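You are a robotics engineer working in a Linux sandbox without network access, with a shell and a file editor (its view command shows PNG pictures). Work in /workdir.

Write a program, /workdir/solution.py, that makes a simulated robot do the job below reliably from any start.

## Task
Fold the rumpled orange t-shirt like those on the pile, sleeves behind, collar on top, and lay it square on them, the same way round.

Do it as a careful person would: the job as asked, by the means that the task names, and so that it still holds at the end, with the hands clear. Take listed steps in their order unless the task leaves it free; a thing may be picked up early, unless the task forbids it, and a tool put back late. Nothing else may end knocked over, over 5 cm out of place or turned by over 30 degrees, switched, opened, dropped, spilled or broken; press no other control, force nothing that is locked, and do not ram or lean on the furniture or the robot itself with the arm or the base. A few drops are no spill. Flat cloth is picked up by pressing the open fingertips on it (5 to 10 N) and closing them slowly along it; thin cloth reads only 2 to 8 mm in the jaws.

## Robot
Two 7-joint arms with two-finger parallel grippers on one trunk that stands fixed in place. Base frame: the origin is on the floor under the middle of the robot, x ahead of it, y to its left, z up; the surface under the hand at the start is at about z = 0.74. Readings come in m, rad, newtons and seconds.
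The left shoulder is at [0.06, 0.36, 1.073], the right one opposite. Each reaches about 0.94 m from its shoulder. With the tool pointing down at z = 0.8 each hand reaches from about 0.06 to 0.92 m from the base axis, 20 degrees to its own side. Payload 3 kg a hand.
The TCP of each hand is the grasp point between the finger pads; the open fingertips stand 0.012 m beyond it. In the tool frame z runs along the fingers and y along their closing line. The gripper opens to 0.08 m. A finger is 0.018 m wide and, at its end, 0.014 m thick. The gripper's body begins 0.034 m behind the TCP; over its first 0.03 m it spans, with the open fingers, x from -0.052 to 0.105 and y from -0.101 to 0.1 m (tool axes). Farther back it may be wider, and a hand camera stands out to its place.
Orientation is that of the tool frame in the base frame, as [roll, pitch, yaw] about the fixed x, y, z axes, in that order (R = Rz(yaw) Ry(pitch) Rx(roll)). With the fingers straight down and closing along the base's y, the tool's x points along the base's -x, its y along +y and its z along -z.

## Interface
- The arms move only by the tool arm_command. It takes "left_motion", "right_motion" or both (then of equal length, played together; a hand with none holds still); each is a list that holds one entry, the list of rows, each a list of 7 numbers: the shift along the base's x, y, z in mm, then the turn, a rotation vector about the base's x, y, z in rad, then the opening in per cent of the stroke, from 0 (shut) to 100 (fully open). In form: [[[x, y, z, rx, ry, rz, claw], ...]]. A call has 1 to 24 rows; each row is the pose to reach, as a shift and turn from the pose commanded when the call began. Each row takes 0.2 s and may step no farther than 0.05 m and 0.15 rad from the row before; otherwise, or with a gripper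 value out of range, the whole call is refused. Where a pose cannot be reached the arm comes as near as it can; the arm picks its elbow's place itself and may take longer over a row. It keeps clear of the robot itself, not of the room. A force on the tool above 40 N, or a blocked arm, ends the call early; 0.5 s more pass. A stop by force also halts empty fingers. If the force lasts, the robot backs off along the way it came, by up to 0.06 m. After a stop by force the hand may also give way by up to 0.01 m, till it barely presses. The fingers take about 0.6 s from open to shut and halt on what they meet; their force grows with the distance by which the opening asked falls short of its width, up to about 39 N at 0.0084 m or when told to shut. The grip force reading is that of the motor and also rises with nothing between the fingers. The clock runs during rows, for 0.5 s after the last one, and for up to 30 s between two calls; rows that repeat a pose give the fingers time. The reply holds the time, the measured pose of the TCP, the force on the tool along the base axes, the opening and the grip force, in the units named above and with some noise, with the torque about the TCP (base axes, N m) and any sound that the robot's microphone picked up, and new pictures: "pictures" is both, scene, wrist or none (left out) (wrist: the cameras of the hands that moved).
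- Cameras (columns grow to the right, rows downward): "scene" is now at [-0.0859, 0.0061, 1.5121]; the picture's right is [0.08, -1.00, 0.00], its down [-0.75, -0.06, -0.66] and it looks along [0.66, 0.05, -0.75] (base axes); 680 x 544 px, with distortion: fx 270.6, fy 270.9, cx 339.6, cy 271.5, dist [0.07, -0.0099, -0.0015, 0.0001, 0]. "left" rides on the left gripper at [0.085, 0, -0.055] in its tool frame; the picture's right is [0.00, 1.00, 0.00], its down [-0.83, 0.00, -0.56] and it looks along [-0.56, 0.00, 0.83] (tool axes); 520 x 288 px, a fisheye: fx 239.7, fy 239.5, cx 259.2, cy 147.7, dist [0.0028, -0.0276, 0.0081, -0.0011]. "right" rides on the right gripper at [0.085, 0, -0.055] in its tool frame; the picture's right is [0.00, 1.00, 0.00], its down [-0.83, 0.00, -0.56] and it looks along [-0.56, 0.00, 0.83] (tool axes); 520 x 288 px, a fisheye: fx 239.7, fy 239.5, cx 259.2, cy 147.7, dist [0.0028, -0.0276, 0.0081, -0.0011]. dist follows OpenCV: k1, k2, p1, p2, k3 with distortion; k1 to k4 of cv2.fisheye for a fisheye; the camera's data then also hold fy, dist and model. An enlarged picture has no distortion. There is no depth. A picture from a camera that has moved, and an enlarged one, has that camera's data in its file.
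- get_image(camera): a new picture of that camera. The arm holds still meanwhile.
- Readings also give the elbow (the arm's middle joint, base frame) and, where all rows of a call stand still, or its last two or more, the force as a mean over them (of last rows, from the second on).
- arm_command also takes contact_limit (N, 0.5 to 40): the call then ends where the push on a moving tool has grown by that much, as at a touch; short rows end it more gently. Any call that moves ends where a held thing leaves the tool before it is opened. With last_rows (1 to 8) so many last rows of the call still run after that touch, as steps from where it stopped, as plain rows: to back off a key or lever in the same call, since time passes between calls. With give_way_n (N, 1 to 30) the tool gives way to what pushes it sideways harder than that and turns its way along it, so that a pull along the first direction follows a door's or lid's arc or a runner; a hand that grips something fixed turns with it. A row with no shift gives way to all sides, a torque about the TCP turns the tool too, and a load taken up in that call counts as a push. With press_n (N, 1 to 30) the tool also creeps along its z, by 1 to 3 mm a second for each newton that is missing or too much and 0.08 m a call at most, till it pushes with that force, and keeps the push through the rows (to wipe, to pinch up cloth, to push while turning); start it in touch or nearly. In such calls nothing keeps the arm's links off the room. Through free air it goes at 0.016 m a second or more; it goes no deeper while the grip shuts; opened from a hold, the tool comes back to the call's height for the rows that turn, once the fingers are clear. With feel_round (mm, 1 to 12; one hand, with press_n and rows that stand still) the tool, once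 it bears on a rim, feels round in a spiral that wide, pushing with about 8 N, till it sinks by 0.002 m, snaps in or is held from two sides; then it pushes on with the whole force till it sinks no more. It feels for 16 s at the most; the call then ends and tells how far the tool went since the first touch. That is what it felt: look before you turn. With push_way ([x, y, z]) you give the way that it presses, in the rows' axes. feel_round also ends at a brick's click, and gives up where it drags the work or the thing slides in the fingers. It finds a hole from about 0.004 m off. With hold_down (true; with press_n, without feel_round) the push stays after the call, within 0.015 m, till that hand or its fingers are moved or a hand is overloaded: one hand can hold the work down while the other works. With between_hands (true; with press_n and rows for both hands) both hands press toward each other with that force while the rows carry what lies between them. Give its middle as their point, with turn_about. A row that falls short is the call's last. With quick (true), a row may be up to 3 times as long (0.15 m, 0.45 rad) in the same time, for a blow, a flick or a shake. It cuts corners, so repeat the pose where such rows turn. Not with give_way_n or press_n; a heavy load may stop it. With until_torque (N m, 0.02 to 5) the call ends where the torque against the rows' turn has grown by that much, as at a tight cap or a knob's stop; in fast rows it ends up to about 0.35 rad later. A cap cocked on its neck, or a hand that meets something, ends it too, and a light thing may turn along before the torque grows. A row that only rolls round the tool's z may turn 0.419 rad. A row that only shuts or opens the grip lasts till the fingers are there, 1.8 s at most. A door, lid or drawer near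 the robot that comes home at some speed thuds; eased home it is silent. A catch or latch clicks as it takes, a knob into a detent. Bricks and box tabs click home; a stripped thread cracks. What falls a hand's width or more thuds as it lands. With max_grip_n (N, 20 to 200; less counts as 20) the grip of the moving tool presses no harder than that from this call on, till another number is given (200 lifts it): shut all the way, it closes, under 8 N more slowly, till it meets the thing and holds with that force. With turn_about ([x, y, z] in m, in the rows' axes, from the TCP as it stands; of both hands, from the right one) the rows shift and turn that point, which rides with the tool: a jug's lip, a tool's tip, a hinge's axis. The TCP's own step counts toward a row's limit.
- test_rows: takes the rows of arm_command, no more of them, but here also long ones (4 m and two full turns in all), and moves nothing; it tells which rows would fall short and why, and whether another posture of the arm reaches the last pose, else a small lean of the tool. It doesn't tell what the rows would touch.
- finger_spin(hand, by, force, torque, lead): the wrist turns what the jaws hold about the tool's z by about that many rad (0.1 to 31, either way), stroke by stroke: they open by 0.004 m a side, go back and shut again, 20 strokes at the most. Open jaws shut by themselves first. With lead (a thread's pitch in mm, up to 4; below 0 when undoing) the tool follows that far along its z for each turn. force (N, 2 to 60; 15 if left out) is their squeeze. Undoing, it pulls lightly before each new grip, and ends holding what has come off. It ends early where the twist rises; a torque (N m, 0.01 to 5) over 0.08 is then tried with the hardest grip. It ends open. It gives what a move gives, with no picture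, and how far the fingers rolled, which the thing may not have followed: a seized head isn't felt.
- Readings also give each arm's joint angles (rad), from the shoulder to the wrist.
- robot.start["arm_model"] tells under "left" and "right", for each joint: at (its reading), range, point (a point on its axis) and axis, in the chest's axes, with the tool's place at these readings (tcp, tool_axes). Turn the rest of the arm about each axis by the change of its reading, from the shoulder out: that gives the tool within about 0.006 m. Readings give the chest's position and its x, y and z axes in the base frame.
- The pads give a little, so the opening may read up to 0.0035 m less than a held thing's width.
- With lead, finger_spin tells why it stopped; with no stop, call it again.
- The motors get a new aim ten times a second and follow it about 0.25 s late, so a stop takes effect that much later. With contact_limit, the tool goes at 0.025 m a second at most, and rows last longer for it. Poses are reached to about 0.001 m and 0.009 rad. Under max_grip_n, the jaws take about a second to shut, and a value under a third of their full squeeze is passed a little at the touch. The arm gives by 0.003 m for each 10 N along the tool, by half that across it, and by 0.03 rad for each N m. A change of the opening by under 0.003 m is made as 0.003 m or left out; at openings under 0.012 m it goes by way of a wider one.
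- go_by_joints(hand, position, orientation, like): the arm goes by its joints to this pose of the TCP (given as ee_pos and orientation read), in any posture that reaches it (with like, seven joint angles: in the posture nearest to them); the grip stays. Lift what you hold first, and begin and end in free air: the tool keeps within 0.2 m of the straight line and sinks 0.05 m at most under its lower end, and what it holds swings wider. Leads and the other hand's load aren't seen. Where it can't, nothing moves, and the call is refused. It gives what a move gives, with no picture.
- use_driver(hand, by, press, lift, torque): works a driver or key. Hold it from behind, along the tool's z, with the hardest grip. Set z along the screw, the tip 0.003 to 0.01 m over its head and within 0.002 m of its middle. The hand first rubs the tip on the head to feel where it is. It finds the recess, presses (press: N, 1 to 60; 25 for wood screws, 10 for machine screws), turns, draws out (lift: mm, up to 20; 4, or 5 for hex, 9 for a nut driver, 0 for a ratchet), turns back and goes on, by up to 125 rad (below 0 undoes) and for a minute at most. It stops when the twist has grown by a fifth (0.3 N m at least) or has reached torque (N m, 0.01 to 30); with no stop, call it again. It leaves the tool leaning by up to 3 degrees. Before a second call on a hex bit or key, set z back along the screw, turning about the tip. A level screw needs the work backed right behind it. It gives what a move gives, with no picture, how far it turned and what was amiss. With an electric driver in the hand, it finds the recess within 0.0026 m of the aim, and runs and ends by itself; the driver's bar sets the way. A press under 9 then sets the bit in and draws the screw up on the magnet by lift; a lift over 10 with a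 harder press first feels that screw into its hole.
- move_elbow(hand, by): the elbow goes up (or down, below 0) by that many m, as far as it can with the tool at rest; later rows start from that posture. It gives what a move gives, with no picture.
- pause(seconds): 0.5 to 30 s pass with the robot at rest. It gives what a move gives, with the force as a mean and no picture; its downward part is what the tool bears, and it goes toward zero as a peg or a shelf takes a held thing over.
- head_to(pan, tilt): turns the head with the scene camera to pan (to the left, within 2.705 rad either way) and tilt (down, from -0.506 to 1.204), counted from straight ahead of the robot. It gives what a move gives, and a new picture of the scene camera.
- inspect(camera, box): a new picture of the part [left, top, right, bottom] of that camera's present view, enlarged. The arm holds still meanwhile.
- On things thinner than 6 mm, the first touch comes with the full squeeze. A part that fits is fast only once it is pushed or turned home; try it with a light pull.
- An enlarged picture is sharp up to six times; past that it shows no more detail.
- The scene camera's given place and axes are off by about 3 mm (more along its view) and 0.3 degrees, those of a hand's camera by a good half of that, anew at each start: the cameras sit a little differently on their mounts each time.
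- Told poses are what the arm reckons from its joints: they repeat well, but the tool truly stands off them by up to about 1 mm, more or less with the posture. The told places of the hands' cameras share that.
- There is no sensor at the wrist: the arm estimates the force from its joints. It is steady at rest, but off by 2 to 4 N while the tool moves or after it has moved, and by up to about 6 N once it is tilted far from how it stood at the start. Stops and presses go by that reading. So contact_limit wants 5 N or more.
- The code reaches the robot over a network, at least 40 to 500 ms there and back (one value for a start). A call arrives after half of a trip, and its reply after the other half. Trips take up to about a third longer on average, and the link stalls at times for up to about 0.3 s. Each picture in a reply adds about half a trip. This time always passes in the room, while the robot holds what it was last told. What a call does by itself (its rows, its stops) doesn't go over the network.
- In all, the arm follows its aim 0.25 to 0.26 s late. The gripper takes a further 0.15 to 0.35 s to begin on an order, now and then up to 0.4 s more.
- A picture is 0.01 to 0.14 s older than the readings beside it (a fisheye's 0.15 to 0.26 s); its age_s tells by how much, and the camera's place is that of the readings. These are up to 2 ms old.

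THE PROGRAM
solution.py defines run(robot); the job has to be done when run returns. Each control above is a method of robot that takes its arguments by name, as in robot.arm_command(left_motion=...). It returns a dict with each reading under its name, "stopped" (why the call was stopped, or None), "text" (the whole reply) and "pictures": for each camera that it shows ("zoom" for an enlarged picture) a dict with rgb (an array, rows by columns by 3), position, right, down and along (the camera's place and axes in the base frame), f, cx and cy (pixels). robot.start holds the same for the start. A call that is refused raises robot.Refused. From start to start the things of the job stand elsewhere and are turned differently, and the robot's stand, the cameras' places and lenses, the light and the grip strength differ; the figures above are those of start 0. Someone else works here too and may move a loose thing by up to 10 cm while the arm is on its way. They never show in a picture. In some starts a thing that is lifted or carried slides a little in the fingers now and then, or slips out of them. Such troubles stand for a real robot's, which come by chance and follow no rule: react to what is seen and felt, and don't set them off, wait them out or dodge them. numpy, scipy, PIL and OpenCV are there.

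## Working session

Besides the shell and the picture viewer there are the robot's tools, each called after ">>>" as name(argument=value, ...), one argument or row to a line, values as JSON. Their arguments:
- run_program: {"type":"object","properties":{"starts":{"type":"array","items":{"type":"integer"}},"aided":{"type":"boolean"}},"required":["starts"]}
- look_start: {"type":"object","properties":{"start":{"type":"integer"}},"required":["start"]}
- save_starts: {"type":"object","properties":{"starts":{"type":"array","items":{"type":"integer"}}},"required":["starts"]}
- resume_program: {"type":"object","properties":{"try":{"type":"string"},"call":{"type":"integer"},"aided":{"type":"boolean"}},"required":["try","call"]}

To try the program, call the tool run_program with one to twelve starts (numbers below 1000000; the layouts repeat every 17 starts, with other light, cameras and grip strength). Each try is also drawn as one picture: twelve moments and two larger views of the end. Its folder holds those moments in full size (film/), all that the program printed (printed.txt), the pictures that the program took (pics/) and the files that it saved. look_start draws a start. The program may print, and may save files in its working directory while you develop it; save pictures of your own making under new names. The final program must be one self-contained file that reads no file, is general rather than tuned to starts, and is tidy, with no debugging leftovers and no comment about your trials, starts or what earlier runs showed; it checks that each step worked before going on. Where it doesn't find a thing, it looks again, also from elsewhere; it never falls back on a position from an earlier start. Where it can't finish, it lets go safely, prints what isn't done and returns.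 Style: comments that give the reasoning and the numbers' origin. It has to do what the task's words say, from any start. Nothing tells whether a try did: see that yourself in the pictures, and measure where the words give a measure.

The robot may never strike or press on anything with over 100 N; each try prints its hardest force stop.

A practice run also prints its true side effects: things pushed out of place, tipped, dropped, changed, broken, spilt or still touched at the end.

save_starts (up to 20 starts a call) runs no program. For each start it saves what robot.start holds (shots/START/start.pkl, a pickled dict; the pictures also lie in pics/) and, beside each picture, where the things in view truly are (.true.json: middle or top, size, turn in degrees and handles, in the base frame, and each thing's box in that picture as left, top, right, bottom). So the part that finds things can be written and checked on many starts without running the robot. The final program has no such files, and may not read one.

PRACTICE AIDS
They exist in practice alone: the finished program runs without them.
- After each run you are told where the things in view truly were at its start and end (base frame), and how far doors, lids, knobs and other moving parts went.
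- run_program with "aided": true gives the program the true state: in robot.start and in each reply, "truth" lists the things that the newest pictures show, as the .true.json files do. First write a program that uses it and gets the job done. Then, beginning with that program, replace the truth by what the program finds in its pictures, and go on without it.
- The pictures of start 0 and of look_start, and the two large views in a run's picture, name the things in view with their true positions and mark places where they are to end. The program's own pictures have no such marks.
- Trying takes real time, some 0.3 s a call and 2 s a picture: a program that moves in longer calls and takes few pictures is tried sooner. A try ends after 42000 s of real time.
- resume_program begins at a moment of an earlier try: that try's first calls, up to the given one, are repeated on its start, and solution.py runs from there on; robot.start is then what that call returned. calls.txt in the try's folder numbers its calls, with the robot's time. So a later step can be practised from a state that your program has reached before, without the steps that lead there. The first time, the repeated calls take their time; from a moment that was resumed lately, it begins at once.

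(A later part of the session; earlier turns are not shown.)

>>> run_program(
  starts=[0,1,2,3,5,7,8,9,10,12,13,15],
  aided=true,
)

```text
start 0: the program ran to its end; ended at 93 s after 36 calls; force stops 0; side effects: none; picture: runs/004_start0/film.png
truly, at the start (base frame, m): orange t-shirt middle [0.578, -0.022, 0.768], its own corners (two of the hem, then the upper outer ends) [[0.558, -0.084, 0.742], [0.646, -0.058, 0.742], [0.674, -0.029, 0.741], [0.494, -0.064, 0.741]], the middle of its top edge [0.601, 0.077, 0.742], 20% lying open; folded orange t-shirt middle [0.529, -0.428, 0.771], turned -58.0 degrees; folded orange t-shirt middle [0.525, -0.43, 0.75], turned -61.0 degrees
truly, at the end (base frame, m): orange t-shirt middle [0.424, 0.027, 0.745], its own corners (two of the hem, then the upper outer ends) [[0.643, -0.123, 0.742], [0.614, 0.187, 0.75], [0.334, 0.263, 0.747], [0.334, -0.22, 0.756]], the middle of its top edge [0.405, 0.027, 0.746], 72% lying open; folded orange t-shirt middle [0.529, -0.428, 0.771], turned -58.0 degrees; folded orange t-shirt middle [0.525, -0.43, 0.75], turned -61.0 degrees
36 g=38.9 | r [0.5501, -0.0722, 0.7548] err=5 yaw=2.05 lean=0.00 F=[-2.2, -1.7, 6.5] gap=0.0034 g=39.0
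      T [[0.308, -0.146, 0.743], [0.446, 0.041, 0.742], [0.341, 0.329, 0.747], [0.555, -0.079, 0.751]] [0.538, 0.178, 0.749] 0.61 0.769
[1221s t=77.1] 12 rows   | l [0.5352, 0.2494, 1.218] err=2 yaw=-1.57 lean=0.00 F=[0.2, 1.5, 0.3] gap=0.0036 g=38.7 | r [0.534, -0.1896, 1.2171] err=3 yaw=1.57 lean=0.00 F=[-1.3, -1.9, 0.3] gap=0.0031 g=38.6
      T [[0.514, -0.124, 0.872], [0.549, 0.176, 0.893], [0.535, 0.262, 1.21], [0.535, -0.198, 1.214]] [0.579, 0.036, 1.106] 0.2 1.222
   keep 6 hang
[1266s t=79.8] 11 rows {'contact_limit': 5} NOT DONE | l [0.535, 0.2785, 1.2179] err=71 yaw=-1.57 lean=0.00 F=[1.4, -0.9, -1.3] gap=0.0036 g=38.6 | r [0.5339, -0.2184, 1.2165] err=71 yaw=1.57 lean=0.00 F=[-1.1, -0.1, 0.2] gap=0.0031 g=39.1
   !! stopped in row 5 (left hand): the force on the tool changed by as much as was asked; the commanded pose now lies on the row's line, as far along as the tool got | left joints allow a turn about the tool's z of: [2.094, -4.363] / right joints allow a turn about the tool's z of: [4.189, -2.269] / stopped in row 5 (left hand): the force on the tool changed by as much as was asked; the commanded pose now lies on the row's line, as far along as the tool got
      T [[0.52, -0.117, 0.891], [0.537, 0.175, 0.912], [0.535, 0.291, 1.21], [0.535, -0.227, 1.214]] [0.55, 0.037, 1.143] 0.12 1.222
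stretched to 0.4969
   keep 7 taut
[1366s t=85.1] 21 rows   | l [0.3346, 0.2741, 0.7651] err=1 yaw=-1.57 lean=0.00 F=[2.5, 0.5, 1.2] gap=0.0036 g=38.5 | r [0.3359, -0.214, 0.7655] err=1 yaw=1.57 lean=0.00 F=[-2.2, 0.5, 0.5] gap=0.0031 g=38.9
      T [[0.64, -0.12, 0.742], [0.619, 0.186, 0.75], [0.335, 0.287, 0.757], [0.337, -0.222, 0.762]] [0.404, 0.037, 0.749] 0.71 0.769
[1390s t=88.3] 4 rows   | l [0.3349, 0.274, 0.905] err=1 yaw=-1.57 lean=0.00 F=[1.1, 0.1, -0.3] gap=0.0355 g=0.1 | r [0.3353, -0.2141, 0.9048] err=1 yaw=1.57 lean=0.00 F=[-1.6, -2.1, 0.0] gap=0.036 g=0.1
      T [[0.643, -0.123, 0.742], [0.614, 0.187, 0.75], [0.334, 0.263, 0.747], [0.334, -0.22, 0.756]] [0.405, 0.027, 0.746] 0.72 0.764
[1396s t=91.8] 10 rows   | l [0.4501, 0.5608, 1.0797] err=1 yaw=-1.20 lean=0.00 F=[0.2, 0.9, -0.5] gap=0.0386 g=0.1 | r [0.4504, -0.5598, 1.0803] err=1 yaw=1.20 lean=0.00 F=[-0.6, -2.2, 1.5] gap=0.0391 g=0.1
      T [[0.643, -0.123, 0.742], [0.614, 0.187, 0.75], [0.334, 0.263, 0.747], [0.334, -0.22, 0.756]] [0.405, 0.027, 0.746] 0.72 0.764
   keep 8 end

start 1: the program ran to its end; ended at 83 s after 50 calls; force stops 1, the hardest at 54 N; side effects: none; picture: runs/004_start1/film.png
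truly, at the start (base frame, m): orange t-shirt middle [0.414, 0.098, 0.768], its own corners (two of the hem, then the upper outer ends) [[0.387, 0.038, 0.742], [0.478, 0.054, 0.742], [0.509, 0.081, 0.741], [0.326, 0.065, 0.741]], the middle of its top edge [0.447, 0.194, 0.742], 21% lying open; folded orange t-shirt middle [0.411, -0.374, 0.771], turned -57.0 degrees; folded orange t-shirt middle [0.406, -0.375, 0.75], turned -59.0 degrees
truly, at the end (base frame, m): orange t-shirt middle [0.338, 0.003, 0.753], its own corners (two of the hem, then the upper outer ends) [[0.244, -0.187, 0.744], [0.212, -0.181, 0.747], [0.425, 0.047, 0.765], [0.439, 0.066, 0.793]], the middle of its top edge [0.345, 0.197, 0.744], 39% lying open; folded orange t-shirt middle [0.411, -0.374, 0.771], turned -57.0 degrees; folded orange t-shirt middle [0.406, -0.375, 0.75], turned -59.0 degrees
s end (1 is at the shoulder); short by 0.01 m and 0.017 rad) / left joints allow a turn about the tool's z of: [1.047, -0.349] / right joints allow a turn about the tool's z of: [0.698, -5.061] / stops so far: 1, the hardest at 54 N
      T [[0.244, -0.187, 0.744], [0.212, -0.181, 0.747], [0.425, 0.047, 0.765], [0.439, 0.066, 0.793]] [0.345, 0.197, 0.744] 0.39 0.795
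stretched to 0.15109999999999998
   keep 11 taut
[1418s t=80.8] 24 rows  NOT DONE | l [0.3726, -0.0041, 1.0025] err=210 yaw=-1.57 lean=0.00 F=[-0.4, 0.7, -1.2] gap=0.0 g=15.6 | r [0.2672, -0.1618, 0.9023] err=163 yaw=1.57 lean=0.00 F=[-0.5, 0.9, 1.9] gap=0.0 g=15.9
   !! None | right hand out of reach, approached as far as the arm can: row 1 (row 1: joint 5, 6 at its end (1 is at the shoulder); short by 0.033 m and 0.035 rad) / left joints allow a turn about the tool's z of: [1.396, -0.349] / right joints allow a turn about the tool's z of: [0.698, -5.061] / stops so far: 1, the hardest at 54 N
      T [[0.244, -0.187, 0.744], [0.212, -0.181, 0.747], [0.425, 0.047, 0.765], [0.439, 0.066, 0.793]] [0.345, 0.197, 0.744] 0.39 0.795
[1421s t=82.2] 4 rows  NOT DONE | l [0.3725, -0.0046, 1.0489] err=94 yaw=-1.23 lean=0.00 F=[-0.1, 1.2, -0.5] gap=0.036 g=0.0 | r [0.2667, -0.1623, 0.9023] err=140 yaw=2.12 lean=0.00 F=[-0.1, 1.2, 1.4] gap=0.036 g=0.2
   !! None | right hand out of reach, approached as far as the arm can: row 2 (row 2: joint 5, 6 at its end (1 is at the shoulder); short by 0.047 m and 0.017 rad) / left joints allow a turn about the tool's z of: [1.396, -0.349] / right joints allow a turn about the tool's z of: [0.698, -5.061] / stops so far: 1, the hardest at 54 N
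      T [[0.244, -0.187, 0.744], [0.212, -0.181, 0.747], [0.425, 0.047, 0.765], [0.439, 0.066, 0.793]] [0.345, 0.197, 0.744] 0.39 0.795
[1423s t=83.0] 15 rows  NOT DONE | l [0.3724, -0.0046, 1.049] err=571 yaw=-1.20 lean=0.00 F=[0.1, 0.6, -0.3] gap=0.036 g=0.0 | r [0.2666, -0.1622, 0.9023] err=473 yaw=1.20 lean=0.00 F=[-0.2, 1.1, 1.2] gap=0.036 g=0.0
   !! None | right hand out of reach, approached as far as the arm can: row 1 (row 1: joint 5, 6 at its end (1 is at the shoulder); short by 0.024 m and 0.017 rad) / left joints allow a turn about the tool's z of: [1.396, -0.349] / right joints allow a turn about the tool's z of: [0.698, -5.061] / stops so far: 1, the hardest at 54 N
      T [[0.244, -0.187, 0.744], [0.212, -0.181, 0.747], [0.425, 0.047, 0.765], [0.439, 0.066, 0.793]] [0.345, 0.197, 0.744] 0.39 0.795
   keep 12 end

start 2: the program ran to its end; ended at 79 s after 36 calls; force stops 0; side effects: none; picture: runs/004_start2/film.png
truly, at the start (base frame, m): orange t-shirt middle [0.529, -0.112, 0.768], its own corners (two of the hem, then the upper outer ends) [[0.507, -0.173, 0.742], [0.596, -0.151, 0.742], [0.625, -0.123, 0.741], [0.444, -0.15, 0.741]], the middle of its top edge [0.557, -0.014, 0.742], 20% lying open; folded orange t-shirt middle [0.582, -0.482, 0.771], turned -120.0 degrees; folded orange t-shirt middle [0.58, -0.473, 0.75], turned -123.0 degrees
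truly, at the end (base frame, m): orange t-shirt middle [0.429, 0.025, 0.746], its own corners (two of the hem, then the upper outer ends) [[0.636, -0.128, 0.742], [0.639, 0.171, 0.752], [0.335, 0.267, 0.757], [0.296, -0.196, 0.754]], the middle of its top edge [0.393, 0.018, 0.746], 74% lying open; folded orange t-shirt middle [0.582, -0.482, 0.771], turned -120.0 degrees; folded orange t-shirt middle [0.58, -0.473, 0.75], turned -123.0 degrees
 | r [0.337, -0.1612, 0.7558] err=4 yaw=0.73 lean=0.00 F=[0.6, 0.0, 6.2] gap=0.0043 g=21.1
      T [[0.464, 0.147, 0.75], [0.377, 0.299, 0.751], [0.671, 0.137, 0.752], [0.333, -0.167, 0.764]] [0.547, -0.091, 0.742] 0.72 0.772
[1168s t=62.4] 12 rows   | l [0.5299, 0.2497, 1.2175] err=3 yaw=-1.57 lean=0.00 F=[-1.0, 0.7, -0.4] gap=0.0029 g=21.4 | r [0.5302, -0.1909, 1.2174] err=3 yaw=1.57 lean=0.00 F=[0.6, -0.3, -1.0] gap=0.004 g=20.8
      T [[0.511, -0.123, 0.872], [0.534, 0.171, 0.878], [0.531, 0.26, 1.215], [0.531, -0.196, 1.225]] [0.569, 0.015, 1.129] 0.18 1.23
   keep 6 hang
[1200s t=64.1] 11 rows {'contact_limit': 5} NOT DONE | l [0.5301, 0.266, 1.2169] err=84 yaw=-1.57 lean=0.00 F=[1.1, 0.4, 0.4] gap=0.0029 g=20.7 | r [0.5299, -0.2065, 1.2168] err=83 yaw=1.57 lean=0.00 F=[1.3, 2.9, -0.6] gap=0.004 g=21.1
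   !! stopped in row 3 (left hand): the force on the tool changed by as much as was asked; the commanded pose now lies on the row's line, as far along as the tool got | left joints allow a turn about the tool's z of: [2.443, -3.491] / right joints allow a turn about the tool's z of: [3.316, -2.443] / stopped in row 3 (left hand): the force on the tool changed by as much as was asked; the commanded pose now lies on the row's line, as far along as the tool got
      T [[0.511, -0.118, 0.879], [0.542, 0.169, 0.889], [0.531, 0.276, 1.215], [0.531, -0.212, 1.224]] [0.568, 0.014, 1.159] 0.16 1.23
stretched to 0.47250000000000003
   keep 7 taut
[1307s t=69.7] 21 rows   | l [0.33, 0.2615, 0.7653] err=0 yaw=-1.57 lean=0.00 F=[1.4, 1.6, 1.3] gap=0.0029 g=21.1 | r [0.3299, -0.201, 0.7663] err=1 yaw=1.57 lean=0.00 F=[0.6, 1.9, 1.5] gap=0.004 g=21.6
      T [[0.639, -0.128, 0.742], [0.638, 0.171, 0.752], [0.331, 0.27, 0.763], [0.331, -0.207, 0.774]] [0.395, 0.013, 0.746] 0.73 0.779
[1374s t=75.4] 4 rows   | l [0.3301, 0.2621, 0.9045] err=1 yaw=-1.57 lean=0.00 F=[-0.8, 0.6, 0.9] gap=0.036 g=0.1 | r [0.3313, -0.201, 0.9056] err=1 yaw=1.57 lean=0.00 F=[1.1, -0.6, 0.5] gap=0.036 g=0.1
      T [[0.636, -0.128, 0.742], [0.639, 0.171, 0.752], [0.335, 0.267, 0.757], [0.296, -0.196, 0.754]] [0.393, 0.018, 0.746] 0.74 0.765
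[1380s t=78.7] 10 rows   | l [0.4492, 0.56, 1.0811] err=1 yaw=-1.20 lean=0.00 F=[-0.3, 1.3, 0.9] gap=0.0389 g=0.0 | r [0.4497, -0.5599, 1.0815] err=2 yaw=1.20 lean=0.00 F=[0.8, -0.4, -0.4] gap=0.0392 g=0.1
      T [[0.636, -0.128, 0.742], [0.639, 0.171, 0.752], [0.335, 0.267, 0.757], [0.296, -0.196, 0.754]] [0.393, 0.018, 0.746] 0.74 0.765
   keep 8 end

start 3: the program ran to its end; ended at 68 s after 36 calls; force stops 0; side effects: none; picture: runs/004_start3/film.png
truly, at the start (base frame, m): orange t-shirt middle [0.481, 0.085, 0.768], its own corners (two of the hem, then the upper outer ends) [[0.483, 0.02, 0.742], [0.558, 0.074, 0.742], [0.574, 0.111, 0.741], [0.416, 0.018, 0.741]], the middle of its top edge [0.47, 0.186, 0.742], 20% lying open; folded orange t-shirt middle [0.452, -0.391, 0.771], turned -104.0 degrees; folded orange t-shirt middle [0.45, -0.39, 0.75], turned -106.0 degrees
truly, at the end (base frame, m): orange t-shirt middle [0.329, -0.012, 0.747], its own corners (two of the hem, then the upper outer ends) [[0.527, -0.161, 0.742], [0.506, 0.158, 0.75], [0.257, 0.221, 0.744], [0.316, -0.244, 0.749]], the middle of its top edge [0.32, 0.0, 0.746], 70% lying open; folded orange t-shirt middle [0.452, -0.391, 0.771], turned -104.0 degrees; folded orange t-shirt middle [0.45, -0.39, 0.75], turned -106.0 degrees
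02]] [0.318, -0.015, 0.805] 0.64 0.909
stretched to 0.44089999999999996
   keep 7 taut
[1080s t=65.6] 24 rows  NOT DONE | l [0.2452, 0.1951, 0.9043] err=185 yaw=-1.57 lean=0.00 F=[-1.2, -0.8, 0.7] gap=0.0032 g=24.0 | r [0.3042, -0.2462, 0.9021] err=136 yaw=1.57 lean=0.00 F=[-2.2, 0.3, 1.1] gap=0.0044 g=24.1
   !! None | left hand out of reach, approached as far as the arm can: row 1 (row 1: joint 5, 6, 7 at its end (1 is at the shoulder); short by 0.039 m and 0.017 rad) / right hand out of reach, approached as far as the arm can: row 1 (row 1: joint 5, 6 at its end (1 is at the shoulder); short by 0.037 m and 0.017 rad) / left joints allow a turn about the tool's z of: [5.585, 0.0] / right joints allow a turn about the tool's z of: [0.524, -5.061]
      T [[0.53, -0.16, 0.742], [0.505, 0.156, 0.751], [0.243, 0.208, 0.893], [0.307, -0.255, 0.903]] [0.32, -0.014, 0.805] 0.64 0.91
[1108s t=67.2] 4 rows  NOT DONE | l [0.246, 0.1965, 0.9052] err=139 yaw=-1.43 lean=0.00 F=[-1.6, -0.7, 1.0] gap=0.0361 g=0.0 | r [0.3046, -0.2461, 0.9033] err=139 yaw=1.71 lean=0.00 F=[-1.2, 0.5, -0.3] gap=0.0364 g=0.0
   !! None | left hand out of reach, approached as far as the arm can: row 2 (row 2: joint 5, 6, 7 at its end (1 is at the shoulder); short by 0.046 m and 0.0 rad) / right hand out of reach, approached as far as the arm can: row 2 (row 2: joint 5, 6 at its end (1 is at the shoulder); short by 0.045 m and 0.0 rad) / left joints allow a turn about the tool's z of: [5.585, 0.0] / right joints allow a turn about the tool's z of: [0.524, -5.061]
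      T [[0.527, -0.161, 0.742], [0.506, 0.158, 0.75], [0.257, 0.221, 0.744], [0.316, -0.244, 0.749]] [0.32, 0.0, 0.746] 0.7 0.767
[1110s t=68.0] 11 rows  NOT DONE | l [0.2461, 0.1961, 0.9064] err=452 yaw=-1.20 lean=0.00 F=[-2.0, 0.1, 0.5] gap=0.0361 g=0.1 | r [0.3047, -0.2465, 0.9043] err=388 yaw=1.20 lean=0.00 F=[-0.8, 0.8, -0.7] gap=0.0364 g=0.0
   !! None | left hand out of reach, approached as far as the arm can: row 1 (row 1: joint 5, 6, 7 at its end (1 is at the shoulder); short by 0.044 m and 0.017 rad) / right hand out of reach, approached as far as the arm can: row 1 (row 1: joint 5, 6 at its end (1 is at the shoulder); short by 0.046 m and 0.017 rad) / left joints allow a turn about the tool's z of: [5.585, 0.0] / right joints allow a turn about the tool's z of: [0.524, -5.061]
      T [[0.527, -0.161, 0.742], [0.506, 0.158, 0.75], [0.257, 0.221, 0.744], [0.316, -0.244, 0.749]] [0.32, 0.0, 0.746] 0.7 0.767
   keep 8 end

start 5: the program ran to its end; ended at 72 s after 38 calls; force stops 0; side effects: none; picture: runs/004_start5/film.png
truly, at the start (base frame, m): orange t-shirt middle [0.55, -0.072, 0.768], its own corners (two of the hem, then the upper outer ends) [[0.52, -0.131, 0.742], [0.611, -0.119, 0.742], [0.644, -0.095, 0.741], [0.461, -0.1, 0.741]], the middle of its top edge [0.589, 0.022, 0.742], 20% lying open; folded orange t-shirt middle [0.585, -0.509, 0.771], turned -113.0 degrees; folded orange t-shirt middle [0.583, -0.501, 0.75], turned -115.0 degrees
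truly, at the end (base frame, m): orange t-shirt middle [0.346, 0.021, 0.748], its own corners (two of the hem, then the upper outer ends) [[0.443, 0.154, 0.746], [0.335, 0.267, 0.744], [0.526, -0.005, 0.75], [0.393, -0.162, 0.747]], the middle of its top edge [0.323, -0.164, 0.742], 53% lying open; folded orange t-shirt middle [0.585, -0.509, 0.771], turned -113.0 degrees; folded orange t-shirt middle [0.583, -0.501, 0.75], turned -115.0 degrees
.6 | r [0.3393, -0.1871, 0.87] err=211 yaw=1.49 lean=0.00 F=[1.5, 1.8, -1.7] gap=0.0 g=32.1
   !! None | left hand out of reach, approached as far as the arm can: row 1 (row 1: joint 6, 7 at its end (1 is at the shoulder); short by 0.006 m and 0.0 rad) / left joints allow a turn about the tool's z of: [0.0, -6.109] / right joints allow a turn about the tool's z of: [3.665, -2.793]
      T [[0.443, 0.154, 0.746], [0.335, 0.267, 0.744], [0.526, -0.005, 0.75], [0.393, -0.162, 0.747]] [0.323, -0.164, 0.742] 0.53 0.769
stretched to 0.3675
   keep 8 taut
[1138s t=69.3] 24 rows  NOT DONE | l [0.3616, 0.1811, 0.8479] err=57 yaw=-1.57 lean=0.00 F=[0.3, 0.1, -0.4] gap=0.0 g=32.2 | r [0.3767, -0.1849, 0.8965] err=106 yaw=1.57 lean=0.00 F=[1.2, 1.9, -1.3] gap=0.0 g=32.1
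   !! None | left hand out of reach, approached as far as the arm can: row 1 (row 1: joint 6, 7 at its end (1 is at the shoulder); short by 0.043 m and 0.017 rad) / left joints allow a turn about the tool's z of: [0.0, -6.109] / right joints allow a turn about the tool's z of: [3.665, -2.793]
      T [[0.443, 0.154, 0.746], [0.335, 0.267, 0.744], [0.526, -0.005, 0.75], [0.393, -0.162, 0.747]] [0.323, -0.164, 0.742] 0.53 0.769
[1141s t=70.8] 4 rows  NOT DONE | l [0.3609, 0.1815, 0.8507] err=137 yaw=-1.78 lean=0.00 F=[0.7, 0.1, 1.8] gap=0.036 g=0.1 | r [0.3766, -0.1838, 0.943] err=94 yaw=1.41 lean=0.00 F=[1.6, 1.1, -3.0] gap=0.036 g=0.0
   !! None | left hand out of reach, approached as far as the arm can: row 2 (row 2: joint 6, 7 at its end (1 is at the shoulder); short by 0.043 m and 0.017 rad) / left joints allow a turn about the tool's z of: [0.0, -6.109] / right joints allow a turn about the tool's z of: [3.665, -2.793]
      T [[0.443, 0.154, 0.746], [0.335, 0.267, 0.744], [0.526, -0.005, 0.75], [0.393, -0.162, 0.747]] [0.323, -0.164, 0.742] 0.53 0.769
[1143s t=71.7] 12 rows  NOT DONE | l [0.3604, 0.1813, 0.854] err=450 yaw=-1.20 lean=0.00 F=[0.1, 0.1, 1.9] gap=0.036 g=0.0 | r [0.3758, -0.1843, 0.9456] err=406 yaw=1.20 lean=0.00 F=[0.2, 1.2, -1.1] gap=0.036 g=0.1
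   !! None | left hand out of reach, approached as far as the arm can: row 1 (row 1: joint 6, 7 at its end (1 is at the shoulder); short by 0.03 m and 0.017 rad) / left joints allow a turn about the tool's z of: [0.0, -6.109] / right joints allow a turn about the tool's z of: [3.665, -2.793]
      T [[0.443, 0.154, 0.746], [0.335, 0.267, 0.744], [0.526, -0.005, 0.75], [0.393, -0.162, 0.747]] [0.323, -0.164, 0.742] 0.53 0.769
   keep 9 end

start 7: the program ran to its end; ended at 128 s after 48 calls; force stops 0; side effects: none; picture: runs/004_start7/film.png
truly, at the start (base frame, m): orange t-shirt middle [0.58, 0.14, 0.768], its own corners (two of the hem, then the upper outer ends) [[0.579, 0.075, 0.742], [0.656, 0.124, 0.742], [0.675, 0.16, 0.741], [0.512, 0.077, 0.741]], the middle of its top edge [0.576, 0.242, 0.742], 21% lying open; folded orange t-shirt middle [0.615, -0.278, 0.771], turned -123.0 degrees; folded orange t-shirt middle [0.614, -0.27, 0.75], turned -126.0 degrees
truly, at the end (base frame, m): orange t-shirt middle [0.534, 0.128, 0.745], its own corners (two of the hem, then the upper outer ends) [[0.305, 0.263, 0.746], [0.322, -0.034, 0.742], [0.637, -0.025, 0.741], [0.627, 0.303, 0.741]], the middle of its top edge [0.727, 0.133, 0.742], 92% lying open; folded orange t-shirt middle [0.615, -0.278, 0.771], turned -123.0 degrees
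r [0.6063, -0.0558, 0.7545] err=6 yaw=2.98 lean=0.00 F=[-1.4, 0.4, 7.0] gap=0.0036 g=10.8
      T [[0.313, -0.011, 0.748], [0.611, -0.057, 0.741], [0.707, 0.195, 0.741], [0.303, 0.316, 0.754]] [0.547, 0.334, 0.742] 0.89 0.766
[1595s t=109.6] 15 rows   | l [0.5346, 0.2763, 1.218] err=2 yaw=-1.57 lean=0.00 F=[-0.6, -2.0, -2.3] gap=0.0038 g=9.0 | r [0.5341, -0.0127, 1.2164] err=4 yaw=1.57 lean=0.00 F=[-0.4, 0.0, -0.5] gap=0.0036 g=10.3
      T [[0.534, 0.283, 1.211], [0.533, -0.017, 1.203], [0.518, -0.024, 0.857], [0.519, 0.278, 0.858]] [0.526, 0.125, 0.801] 0.12 1.219
   keep 9 hang
[1617s t=111.8] 10 rows {'contact_limit': 5} NOT DONE | l [0.5354, 0.2941, 1.2174] err=82 yaw=-1.57 lean=0.00 F=[0.4, -5.6, -1.2] gap=0.0038 g=8.6 | r [0.5338, -0.0311, 1.2171] err=81 yaw=1.57 lean=0.00 F=[-0.3, 4.0, 0.4] gap=0.0036 g=10.3
   !! stopped in row 3 (left hand): the force on the tool changed by as much as was asked; the commanded pose now lies on the row's line, as far along as the tool got | left joints allow a turn about the tool's z of: [3.142, -3.142] / right joints allow a turn about the tool's z of: [2.967, -2.618] / stopped in row 3 (left hand): the force on the tool changed by as much as was asked; the commanded pose now lies on the row's line, as far along as the tool got
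      T [[0.534, 0.3, 1.21], [0.533, -0.035, 1.203], [0.503, -0.016, 0.864], [0.52, 0.29, 0.859]] [0.525, 0.117, 0.81] 0.12 1.219
stretched to 0.3252
   keep 10 taut
[1685s t=118.5] 21 rows   | l [0.334, 0.2909, 0.7651] err=2 yaw=-1.57 lean=0.00 F=[0.4, -3.6, -1.4] gap=0.0038 g=8.5 | r [0.3355, -0.0265, 0.7647] err=1 yaw=1.57 lean=0.00 F=[-0.3, 2.1, 1.3] gap=0.0032 g=9.4
      T [[0.332, 0.3, 0.76], [0.335, -0.03, 0.751], [0.637, -0.024, 0.741], [0.634, 0.303, 0.741]] [0.727, 0.132, 0.742] 0.89 0.772
[1706s t=122.5] 4 rows   | l [0.334, 0.2902, 0.9048] err=1 yaw=-1.57 lean=0.00 F=[0.4, -1.6, -0.7] gap=0.0357 g=0.0 | r [0.3352, -0.0262, 0.9041] err=1 yaw=1.57 lean=0.00 F=[-1.6, 1.4, 0.0] gap=0.0363 g=0.1
      T [[0.305, 0.263, 0.746], [0.322, -0.034, 0.742], [0.637, -0.025, 0.741], [0.627, 0.303, 0.741]] [0.727, 0.133, 0.742] 0.92 0.772
[1712s t=126.7] 13 rows   | l [0.4488, 0.5604, 1.0801] err=1 yaw=-1.20 lean=0.00 F=[0.2, -1.8, 0.4] gap=0.0388 g=0.1 | r [0.4498, -0.5606, 1.0792] err=1 yaw=1.20 lean=0.00 F=[-0.2, 0.3, -0.3] gap=0.0391 g=0.1
      T [[0.305, 0.263, 0.746], [0.322, -0.034, 0.742], [0.637, -0.025, 0.741], [0.627, 0.303, 0.741]] [0.727, 0.133, 0.742] 0.92 0.772
   keep 11 end

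start 8: the program ran to its end; ended at 68 s after 38 calls; force stops 2, the hardest at 84 N; side effects: none; picture: runs/004_start8/film.png
truly, at the start (base frame, m): orange t-shirt middle [0.527, 0.013, 0.768], its own corners (two of the hem, then the upper outer ends) [[0.511, -0.051, 0.742], [0.598, -0.02, 0.742], [0.624, 0.012, 0.741], [0.446, -0.034, 0.741]], the middle of its top edge [0.544, 0.113, 0.742], 20% lying open; folded orange t-shirt middle [0.568, -0.41, 0.771], turned -95.0 degrees; folded orange t-shirt middle [0.567, -0.411, 0.75], turned -98.0 degrees
truly, at the end (base frame, m): orange t-shirt middle [0.352, 0.045, 0.747], its own corners (two of the hem, then the upper outer ends) [[0.458, 0.171, 0.753], [0.321, 0.285, 0.75], [0.526, 0.028, 0.743], [0.41, -0.142, 0.744]], the middle of its top edge [0.332, -0.136, 0.742], 53% lying open; folded orange t-shirt middle [0.568, -0.41, 0.771], turned -95.0 degrees; folded orange t-shirt middle [0.567, -0.411, 0.75], turned -98.0 degrees
e arm can: row 1 (row 1: joint 6, 7 at its end (1 is at the shoulder); short by 0.008 m and 0.0 rad) / left joints allow a turn about the tool's z of: [0.0, -6.109] / right joints allow a turn about the tool's z of: [3.84, -2.269] / stops so far: 2, the hardest at 84 N
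      T [[0.458, 0.171, 0.753], [0.321, 0.285, 0.75], [0.526, 0.028, 0.743], [0.41, -0.142, 0.744]] [0.332, -0.136, 0.742] 0.53 0.779
stretched to 0.3966
   keep 8 taut
[1107s t=64.9] 24 rows  NOT DONE | l [0.3389, 0.2151, 0.8747] err=76 yaw=-1.57 lean=0.00 F=[-1.3, -0.4, -0.7] gap=0.0 g=32.2 | r [0.3873, -0.1792, 0.9708] err=176 yaw=1.57 lean=0.00 F=[0.9, -0.5, 0.3] gap=0.0 g=32.3
   !! None | left hand out of reach, approached as far as the arm can: row 1 (row 1: joint 6, 7 at its end (1 is at the shoulder); short by 0.044 m and 0.017 rad) / left joints allow a turn about the tool's z of: [0.0, -6.109] / right joints allow a turn about the tool's z of: [3.84, -2.269] / stops so far: 2, the hardest at 84 N
      T [[0.458, 0.171, 0.753], [0.321, 0.285, 0.75], [0.526, 0.028, 0.743], [0.41, -0.142, 0.744]] [0.332, -0.136, 0.742] 0.53 0.779
[1110s t=66.5] 4 rows  NOT DONE | l [0.338, 0.2148, 0.8763] err=138 yaw=-1.69 lean=0.00 F=[-0.3, 0.0, -0.5] gap=0.036 g=0.0 | r [0.3874, -0.1796, 1.0177] err=93 yaw=1.40 lean=0.00 F=[1.2, -0.5, 0.5] gap=0.036 g=0.0
   !! None | left hand out of reach, approached as far as the arm can: row 2 (row 2: joint 6, 7 at its end (1 is at the shoulder); short by 0.045 m and 0.017 rad) / left joints allow a turn about the tool's z of: [0.0, -6.109] / right joints allow a turn about the tool's z of: [3.84, -2.269] / stops so far: 2, the hardest at 84 N
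      T [[0.458, 0.171, 0.753], [0.321, 0.285, 0.75], [0.526, 0.028, 0.743], [0.41, -0.142, 0.744]] [0.332, -0.136, 0.742] 0.53 0.779
[1112s t=67.3] 11 rows  NOT DONE | l [0.3377, 0.2151, 0.8782] err=415 yaw=-1.20 lean=0.00 F=[-2.2, -0.1, 0.6] gap=0.036 g=0.0 | r [0.3872, -0.1794, 1.0175] err=391 yaw=1.20 lean=0.00 F=[1.5, -0.1, 1.0] gap=0.036 g=0.0
   !! None | left hand out of reach, approached as far as the arm can: row 1 (row 1: joint 6, 7 at its end (1 is at the shoulder); short by 0.035 m and 0.017 rad) / left joints allow a turn about the tool's z of: [0.0, -6.109] / right joints allow a turn about the tool's z of: [3.84, -2.269] / stops so far: 2, the hardest at 84 N
      T [[0.458, 0.171, 0.753], [0.321, 0.285, 0.75], [0.526, 0.028, 0.743], [0.41, -0.142, 0.744]] [0.332, -0.136, 0.742] 0.53 0.779
   keep 9 end

start 9: the program ran to its end; ended at 113 s after 48 calls; force stops 0; side effects: none; picture: runs/004_start9/film.png
truly, at the start (base frame, m): orange t-shirt middle [0.537, 0.023, 0.768], its own corners (two of the hem, then the upper outer ends) [[0.498, -0.03, 0.742], [0.59, -0.033, 0.742], [0.626, -0.014, 0.741], [0.444, 0.01, 0.741]], the middle of its top edge [0.59, 0.11, 0.742], 20% lying open; folded orange t-shirt middle [0.461, -0.435, 0.771], turned -99.0 degrees; folded orange t-shirt middle [0.459, -0.437, 0.75], turned -102.0 degrees
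truly, at the end (base frame, m): orange t-shirt middle [0.513, -0.021, 0.748], its own corners (two of the hem, then the upper outer ends) [[0.365, -0.164, 0.751], [0.59, -0.203, 0.752], [0.735, 0.071, 0.747], [0.376, 0.071, 0.762]], the middle of its top edge [0.493, 0.145, 0.742], 68% lying open; folded orange t-shirt middle [0.461, -0.435, 0.771], turned -99.0 degrees; folded orange t-shirt middle [0.459, -0.437, 0.75], turned -102.0 degrees
f: [4.538, -1.222]
      T [[0.338, -0.1, 0.93], [0.601, -0.138, 0.96], [0.714, 0.08, 0.746], [0.354, 0.11, 0.762]] [0.479, 0.171, 0.742] 0.68 0.96
   keep 9 hang
[1599s t=103.6] 24 rows {'contact_limit': 5} NOT DONE | l [0.3559, -0.0978, 0.9438] err=233 yaw=-0.98 lean=0.00 F=[0.3, -0.6, -0.4] gap=0.0036 g=20.9 | r [0.5959, -0.1356, 0.9635] err=150 yaw=2.12 lean=0.00 F=[-0.8, -2.1, -2.0] gap=0.0036 g=20.8
   !! None | left hand out of reach, approached as far as the arm can: row 1 (row 1: the arm would meet the other arm; short by 0.004 m and 0.017 rad) / left joints allow a turn about the tool's z of: [4.014, -1.047] / right joints allow a turn about the tool's z of: [0.175, -1.222]
      T [[0.34, -0.096, 0.934], [0.6, -0.137, 0.966], [0.714, 0.079, 0.746], [0.354, 0.11, 0.762]] [0.479, 0.171, 0.742] 0.68 0.966
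stretched to 0.0378
   keep 10 taut
[1631s t=106.0] 24 rows  NOT DONE | l [0.3968, -0.0846, 0.9647] err=184 yaw=-1.57 lean=0.02 F=[-0.5, -0.4, -1.5] gap=0.0032 g=20.9 | r [0.6261, -0.1123, 0.9955] err=244 yaw=1.57 lean=0.04 F=[-1.5, -0.4, -2.0] gap=0.0036 g=20.5
   !! None | left hand out of reach, approached as far as the arm can: row 2 (row 2: the arm would meet the other arm; short by 0.031 m and 0.087 rad) / left joints allow a turn about the tool's z of: [4.014, -2.269] / right joints allow a turn about the tool's z of: [0.698, -1.92]
      T [[0.382, -0.081, 0.955], [0.629, -0.114, 0.999], [0.732, 0.068, 0.746], [0.376, 0.071, 0.762]] [0.493, 0.145, 0.742] 0.58 0.999
[1647s t=107.5] 4 rows  NOT DONE | l [0.3967, -0.0848, 1.0072] err=98 yaw=-0.33 lean=0.00 F=[0.2, 0.3, -1.3] gap=0.0364 g=0.0 | r [0.6261, -0.1128, 1.0415] err=94 yaw=2.63 lean=0.00 F=[-1.8, -0.1, -2.2] gap=0.0356 g=0.0
   !! None | left hand out of reach, approached as far as the arm can: row 2 (row 2: the arm would meet the other arm; short by 0.004 m and 0.0 rad) / left joints allow a turn about the tool's z of: [3.665, -2.269] / right joints allow a turn about the tool's z of: [0.0, -1.92]
      T [[0.365, -0.164, 0.751], [0.59, -0.203, 0.752], [0.735, 0.071, 0.747], [0.376, 0.071, 0.762]] [0.493, 0.145, 0.742] 0.68 0.785
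[1657s t=112.0] 15 rows   | l [0.4506, 0.5596, 1.08] err=1 yaw=-1.20 lean=0.00 F=[0.6, -0.1, -0.7] gap=0.0392 g=0.2 | r [0.4505, -0.5596, 1.0805] err=1 yaw=1.20 lean=0.00 F=[-2.7, -0.6, -1.9] gap=0.0384 g=0.1
      T [[0.365, -0.164, 0.751], [0.59, -0.203, 0.752], [0.735, 0.071, 0.747], [0.376, 0.071, 0.762]] [0.493, 0.145, 0.742] 0.68 0.785
   keep 11 end

start 10: the program ran to its end; ended at 111 s after 48 calls; force stops 0; side effects: none; picture: runs/004_start10/film.png
truly, at the start (base frame, m): orange t-shirt middle [0.588, -0.052, 0.768], its own corners (two of the hem, then the upper outer ends) [[0.571, -0.115, 0.742], [0.658, -0.086, 0.742], [0.685, -0.055, 0.741], [0.506, -0.097, 0.741]], the middle of its top edge [0.607, 0.048, 0.742], 20% lying open; folded orange t-shirt middle [0.588, -0.36, 0.771], turned -113.0 degrees; folded orange t-shirt middle [0.587, -0.351, 0.75], turned -116.0 degrees
truly, at the end (base frame, m): orange t-shirt middle [0.541, 0.055, 0.745], its own corners (two of the hem, then the upper outer ends) [[0.325, 0.181, 0.763], [0.323, -0.098, 0.742], [0.626, -0.102, 0.741], [0.671, 0.256, 0.765]], the middle of its top edge [0.734, 0.059, 0.742], 91% lying open; folded orange t-shirt middle [0.588, -0.36, 0.771], turned -113.0 degrees; folded orange t-shirt middle [0.587, -0.351, 0.75], turned -116.0 degrees
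 -0.1697, 0.7547] err=6 yaw=2.95 lean=0.00 F=[-1.5, -1.4, 7.5] gap=0.0031 g=23.6
      T [[0.33, -0.117, 0.754], [0.599, -0.171, 0.743], [0.689, 0.05, 0.741], [0.325, 0.208, 0.766]] [0.547, 0.205, 0.742] 0.81 0.775
[1474s t=97.3] 15 rows   | l [0.5396, 0.1818, 1.2166] err=3 yaw=-1.57 lean=0.00 F=[-0.3, -0.1, -1.3] gap=0.0034 g=23.8 | r [0.5382, -0.0819, 1.2165] err=4 yaw=1.57 lean=0.00 F=[-0.9, -1.6, -2.6] gap=0.0031 g=23.9
      T [[0.539, 0.193, 1.214], [0.538, -0.083, 1.204], [0.509, -0.091, 0.861], [0.609, 0.215, 0.866]] [0.532, 0.065, 0.798] 0.15 1.223
   keep 9 hang
[1498s t=99.2] 11 rows {'contact_limit': 5} NOT DONE | l [0.5392, 0.1995, 1.2169] err=82 yaw=-1.57 lean=0.00 F=[3.0, -2.0, -1.4] gap=0.0034 g=24.2 | r [0.5384, -0.1, 1.2165] err=81 yaw=1.57 lean=0.00 F=[-0.7, 0.9, -2.1] gap=0.0031 g=23.6
   !! stopped in row 3 (left hand): the force on the tool changed by as much as was asked; the commanded pose now lies on the row's line, as far along as the tool got | left joints allow a turn about the tool's z of: [3.142, -3.142] / right joints allow a turn about the tool's z of: [3.142, -2.443] / stopped in row 3 (left hand): the force on the tool changed by as much as was asked; the commanded pose now lies on the row's line, as far along as the tool got
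      T [[0.538, 0.21, 1.214], [0.538, -0.101, 1.204], [0.504, -0.098, 0.863], [0.603, 0.204, 0.864]] [0.522, 0.055, 0.803] 0.13 1.222
stretched to 0.2995
   keep 10 taut
[1564s t=104.2] 21 rows   | l [0.3399, 0.1953, 0.7648] err=1 yaw=-1.57 lean=0.00 F=[2.4, -0.5, 0.6] gap=0.0034 g=23.7 | r [0.34, -0.0955, 0.7652] err=1 yaw=1.57 lean=0.00 F=[-0.8, 0.1, -2.4] gap=0.0031 g=24.2
      T [[0.339, 0.206, 0.763], [0.339, -0.097, 0.753], [0.626, -0.102, 0.741], [0.674, 0.255, 0.765]] [0.734, 0.059, 0.742] 0.89 0.771
[1588s t=107.3] 4 rows   | l [0.3402, 0.1959, 0.905] err=1 yaw=-1.57 lean=0.00 F=[2.1, 0.0, -2.8] gap=0.0363 g=0.2 | r [0.3398, -0.0966, 0.9057] err=2 yaw=1.57 lean=0.00 F=[-0.8, 0.0, -2.3] gap=0.036 g=0.1
      T [[0.325, 0.181, 0.763], [0.323, -0.098, 0.742], [0.626, -0.102, 0.741], [0.671, 0.256, 0.765]] [0.734, 0.059, 0.742] 0.91 0.766
[1593s t=110.3] 12 rows   | l [0.4502, 0.5617, 1.0802] err=2 yaw=-1.20 lean=0.00 F=[2.5, -1.5, -1.5] gap=0.0394 g=0.0 | r [0.4507, -0.5617, 1.0802] err=2 yaw=1.20 lean=0.00 F=[-1.3, -0.6, -0.8] gap=0.0391 g=0.0
      T [[0.325, 0.181, 0.763], [0.323, -0.098, 0.742], [0.626, -0.102, 0.741], [0.671, 0.256, 0.765]] [0.734, 0.059, 0.742] 0.91 0.766
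   keep 11 end

start 12: the program ran to its end; ended at 80 s after 36 calls; force stops 0; side effects: none; picture: runs/004_start12/film.png
truly, at the start (base frame, m): orange t-shirt middle [0.605, 0.096, 0.768], its own corners (two of the hem, then the upper outer ends) [[0.575, 0.038, 0.742], [0.666, 0.048, 0.742], [0.699, 0.073, 0.741], [0.516, 0.069, 0.741]], the middle of its top edge [0.645, 0.19, 0.742], 20% lying open; folded orange t-shirt middle [0.525, -0.298, 0.771], turned -93.0 degrees; folded orange t-shirt middle [0.523, -0.298, 0.75], turned -96.0 degrees
truly, at the end (base frame, m): orange t-shirt middle [0.359, 0.065, 0.75], its own corners (two of the hem, then the upper outer ends) [[0.326, -0.175, 0.748], [0.498, 0.054, 0.742], [0.325, 0.343, 0.758], [0.324, -0.145, 0.755]], the middle of its top edge [0.317, 0.102, 0.742], 40% lying open; folded orange t-shirt middle [0.525, -0.298, 0.771], turned -93.0 degrees; folded orange t-shirt middle [0.523, -0.298, 0.75], turned -96.0 degrees
.1504, 0.7587] err=1 yaw=1.57 lean=0.00 F=[-0.5, -0.8, 6.6] gap=0.0067 g=18.9
      T [[0.364, -0.189, 0.75], [0.342, -0.015, 0.777], [0.357, 0.29, 0.755], [0.361, -0.16, 0.742]] [0.279, 0.066, 0.734] 0.29 0.788
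[1133s t=65.2] 12 rows   | l [0.5401, 0.3232, 1.2182] err=2 yaw=-1.57 lean=0.00 F=[0.0, -1.1, 1.0] gap=0.0037 g=33.3 | r [0.5399, -0.1012, 1.2174] err=3 yaw=1.57 lean=0.00 F=[-0.2, 0.1, -1.8] gap=0.0067 g=18.9
      T [[0.543, -0.141, 1.209], [0.539, 0.054, 0.998], [0.541, 0.336, 1.219], [0.542, -0.111, 1.201]] [0.483, 0.116, 1.133] 0.23 1.235
   keep 6 hang
[1194s t=67.9] 10 rows {'contact_limit': 5} NOT DONE | l [0.5397, 0.3573, 1.2179] err=67 yaw=-1.57 lean=0.00 F=[1.2, -4.1, -0.9] gap=0.0037 g=32.5 | r [0.5395, -0.1359, 1.2174] err=65 yaw=1.57 lean=0.00 F=[-0.2, 4.3, -1.1] gap=0.0067 g=18.6
   !! stopped in row 5 (right hand): the force on the tool changed by as much as was asked; the commanded pose now lies on the row's line, as far along as the tool got | left joints allow a turn about the tool's z of: [1.92, -4.538] / right joints allow a turn about the tool's z of: [3.142, -2.443] / stopped in row 5 (right hand): the force on the tool changed by as much as was asked; the commanded pose now lies on the row's line, as far along as the tool got
      T [[0.54, -0.176, 1.206], [0.525, 0.063, 1.037], [0.541, 0.37, 1.219], [0.542, -0.146, 1.201]] [0.509, 0.113, 1.173] 0.17 1.235
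stretched to 0.49319999999999997
   keep 7 taut
[1304s t=72.9] 21 rows   | l [0.3388, 0.3548, 0.7648] err=2 yaw=-1.57 lean=0.00 F=[0.6, -0.7, -0.2] gap=0.0037 g=33.1 | r [0.3393, -0.13, 0.7649] err=1 yaw=1.57 lean=0.00 F=[1.0, 2.7, -0.5] gap=0.0067 g=18.6
      T [[0.341, -0.168, 0.758], [0.497, 0.059, 0.742], [0.34, 0.367, 0.767], [0.342, -0.139, 0.748]] [0.32, 0.114, 0.742] 0.34 0.787
[1336s t=76.3] 4 rows   | l [0.3399, 0.3555, 0.9046] err=2 yaw=-1.57 lean=0.00 F=[-0.3, 1.3, -1.9] gap=0.0357 g=0.1 | r [0.3409, -0.1299, 0.905] err=1 yaw=1.57 lean=0.00 F=[0.0, 0.5, -1.5] gap=0.0357 g=0.1
      T [[0.326, -0.175, 0.748], [0.498, 0.054, 0.742], [0.325, 0.343, 0.758], [0.324, -0.145, 0.755]] [0.317, 0.102, 0.742] 0.4 0.782
[1341s t=79.3] 11 rows   | l [0.4503, 0.5617, 1.0794] err=2 yaw=-1.20 lean=0.00 F=[0.8, -1.3, -0.3] gap=0.0386 g=0.0 | r [0.4509, -0.5604, 1.0792] err=1 yaw=1.20 lean=0.00 F=[0.6, 0.7, -1.7] gap=0.0386 g=0.0
      T [[0.326, -0.175, 0.748], [0.498, 0.054, 0.742], [0.325, 0.343, 0.758], [0.324, -0.145, 0.755]] [0.317, 0.102, 0.742] 0.4 0.782
   keep 8 end

start 13: the program ran to its end; ended at 71 s after 50 calls; force stops 1, the hardest at 40 N; side effects: none; picture: runs/004_start13/film.png
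truly, at the start (base frame, m): orange t-shirt middle [0.55, 0.084, 0.768], its own corners (two of the hem, then the upper outer ends) [[0.526, 0.023, 0.742], [0.616, 0.044, 0.742], [0.646, 0.071, 0.741], [0.464, 0.048, 0.741]], the middle of its top edge [0.58, 0.182, 0.742], 20% lying open; folded orange t-shirt middle [0.496, -0.285, 0.771], turned -78.0 degrees; folded orange t-shirt middle [0.495, -0.275, 0.75], turned -81.0 degrees
truly, at the end (base frame, m): orange t-shirt middle [0.359, 0.123, 0.747], its own corners (two of the hem, then the upper outer ends) [[0.443, -0.101, 0.742], [0.286, -0.105, 0.76], [0.445, 0.193, 0.752], [0.542, 0.225, 0.746]], the middle of its top edge [0.304, 0.322, 0.744], 59% lying open; folded orange t-shirt middle [0.496, -0.285, 0.771], turned -78.0 degrees; folded orange t-shirt middle [0.495, -0.275, 0.75], turned -81.0 degrees
n: row 1 (row 1: joint 6, 7 at its end (1 is at the shoulder); short by 0.007 m and 0.0 rad) / left joints allow a turn about the tool's z of: [0.0, -6.283] / right joints allow a turn about the tool's z of: [3.316, -3.316] / stops so far: 1, the hardest at 40 N
      T [[0.443, -0.101, 0.742], [0.286, -0.105, 0.76], [0.445, 0.193, 0.752], [0.542, 0.225, 0.746]] [0.304, 0.322, 0.744] 0.59 0.772
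stretched to 0.3332
   keep 11 taut
[1041s t=68.4] 24 rows  NOT DONE | l [0.3748, 0.2526, 0.8562] err=70 yaw=-1.57 lean=0.00 F=[0.6, -1.8, 1.4] gap=0.0 g=32.6 | r [0.4164, -0.0762, 1.0165] err=230 yaw=1.57 lean=0.00 F=[-1.8, -0.8, -0.4] gap=0.0 g=33.4
   !! None | left hand out of reach, approached as far as the arm can: row 1 (row 1: joint 6, 7 at its end (1 is at the shoulder); short by 0.041 m and 0.017 rad) / left joints allow a turn about the tool's z of: [0.0, -6.283] / right joints allow a turn about the tool's z of: [3.316, -3.142] / stops so far: 1, the hardest at 40 N
      T [[0.443, -0.101, 0.742], [0.286, -0.105, 0.76], [0.445, 0.193, 0.752], [0.542, 0.225, 0.746]] [0.304, 0.322, 0.744] 0.59 0.772
[1043s t=69.8] 4 rows  NOT DONE | l [0.3736, 0.2526, 0.8575] err=139 yaw=-1.81 lean=0.00 F=[0.0, -1.1, 1.4] gap=0.036 g=0.1 | r [0.4161, -0.0762, 1.0635] err=93 yaw=1.19 lean=0.00 F=[0.0, 0.3, -0.2] gap=0.036 g=0.1
   !! None | left hand out of reach, approached as far as the arm can: row 2 (row 2: joint 6, 7 at its end (1 is at the shoulder); short by 0.045 m and 0.035 rad) / left joints allow a turn about the tool's z of: [0.0, -6.283] / right joints allow a turn about the tool's z of: [3.316, -3.142] / stops so far: 1, the hardest at 40 N
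      T [[0.443, -0.101, 0.742], [0.286, -0.105, 0.76], [0.445, 0.193, 0.752], [0.542, 0.225, 0.746]] [0.304, 0.322, 0.744] 0.59 0.772
[1045s t=70.6] 13 rows  NOT DONE | l [0.3735, 0.2526, 0.8595] err=386 yaw=-1.20 lean=0.00 F=[0.1, -0.6, 0.7] gap=0.036 g=0.0 | r [0.4162, -0.0758, 1.063] err=486 yaw=1.20 lean=0.00 F=[-0.6, 1.3, 0.8] gap=0.036 g=0.0
   !! None | left hand out of reach, approached as far as the arm can: row 1 (row 1: joint 6, 7 at its end (1 is at the shoulder); short by 0.044 m and 0.035 rad) / left joints allow a turn about the tool's z of: [0.0, -6.283] / right joints allow a turn about the tool's z of: [3.316, -3.142] / stops so far: 1, the hardest at 40 N
      T [[0.443, -0.101, 0.742], [0.286, -0.105, 0.76], [0.445, 0.193, 0.752], [0.542, 0.225, 0.746]] [0.304, 0.322, 0.744] 0.59 0.772
   keep 12 end

start 15: the program ran to its end; ended at 83 s after 36 calls; force stops 0; side effects: none; picture: runs/004_start15/film.png
truly, at the start (base frame, m): orange t-shirt middle [0.516, 0.04, 0.768], its own corners (two of the hem, then the upper outer ends) [[0.519, -0.025, 0.742], [0.593, 0.029, 0.742], [0.609, 0.067, 0.741], [0.452, -0.028, 0.741]], the middle of its top edge [0.504, 0.141, 0.742], 20% lying open; folded orange t-shirt middle [0.497, -0.406, 0.771], turned -109.0 degrees; folded orange t-shirt middle [0.495, -0.4, 0.75], turned -111.0 degrees
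truly, at the end (base frame, m): orange t-shirt middle [0.447, 0.039, 0.752], its own corners (two of the hem, then the upper outer ends) [[0.368, -0.177, 0.744], [0.462, 0.057, 0.742], [0.358, 0.263, 0.747], [0.59, -0.142, 0.743]], the middle of its top edge [0.514, 0.063, 0.742], 47% lying open; folded orange t-shirt middle [0.497, -0.406, 0.771], turned -109.0 degrees; folded orange t-shirt middle [0.495, -0.4, 0.75], turned -111.0 degrees
200 yaw=1.77 lean=0.00 F=[-0.3, 1.4, -0.8] gap=0.0039 g=5.9
   !! None | left hand out of reach, approached as far as the arm can: row 1 (row 1: joint 5, 6, 7 at its end (1 is at the shoulder); short by 0.01 m and 0.017 rad) / left joints allow a turn about the tool's z of: [5.585, 0.0] / right joints allow a turn about the tool's z of: [4.363, -1.745]
      T [[0.323, -0.158, 0.744], [0.452, 0.072, 0.742], [0.284, 0.307, 0.902], [0.542, -0.103, 0.944]] [0.469, 0.13, 0.855] 0.44 0.953
stretched to 0.39039999999999997
   keep 7 taut
[1253s t=79.0] 24 rows  NOT DONE | l [0.2958, 0.2936, 0.9042] err=139 yaw=-1.57 lean=0.00 F=[0.9, -1.0, -0.2] gap=0.0044 g=21.8 | r [0.5548, -0.1008, 0.9677] err=227 yaw=1.57 lean=0.00 F=[-1.2, 0.5, -1.1] gap=0.0039 g=6.2
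   !! None | left hand out of reach, approached as far as the arm can: row 1 (row 1: joint 5, 6, 7 at its end (1 is at the shoulder); short by 0.041 m and 0.052 rad) / left joints allow a turn about the tool's z of: [5.585, 0.0] / right joints allow a turn about the tool's z of: [4.363, -1.396]
      T [[0.375, -0.158, 0.744], [0.452, 0.072, 0.742], [0.287, 0.306, 0.903], [0.559, -0.108, 0.963]] [0.452, 0.108, 0.861] 0.37 0.972
[1283s t=80.8] 4 rows  NOT DONE | l [0.2957, 0.2937, 0.9041] err=140 yaw=-0.98 lean=0.00 F=[0.3, -0.2, -0.3] gap=0.0364 g=0.1 | r [0.5545, -0.101, 1.0141] err=94 yaw=2.05 lean=0.00 F=[-0.4, 0.4, -1.3] gap=0.0359 g=0.0
   !! None | left hand out of reach, approached as far as the arm can: row 2 (row 2: joint 5, 6, 7 at its end (1 is at the shoulder); short by 0.047 m and 0.0 rad) / left joints allow a turn about the tool's z of: [5.585, 0.0] / right joints allow a turn about the tool's z of: [4.363, -1.396]
      T [[0.368, -0.177, 0.744], [0.462, 0.057, 0.742], [0.358, 0.263, 0.747], [0.59, -0.142, 0.743]] [0.514, 0.063, 0.742] 0.47 0.79
[1285s t=81.9] 12 rows  NOT DONE | l [0.2956, 0.2937, 0.9041] err=355 yaw=-1.20 lean=0.00 F=[0.3, -0.3, -0.2] gap=0.0364 g=0.0 | r [0.5545, -0.1012, 1.014] err=475 yaw=1.20 lean=0.00 F=[-0.5, 0.6, -0.9] gap=0.0359 g=0.0
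   !! None | left hand out of reach, approached as far as the arm can: row 1 (row 1: joint 5, 6, 7 at its end (1 is at the shoulder); short by 0.046 m and 0.0 rad) / left joints allow a turn about the tool's z of: [5.585, 0.0] / right joints allow a turn about the tool's z of: [4.363, -1.396]
      T [[0.368, -0.177, 0.744], [0.462, 0.057, 0.742], [0.358, 0.263, 0.747], [0.59, -0.142, 0.743]] [0.514, 0.063, 0.742] 0.47 0.79
   keep 8 end
```

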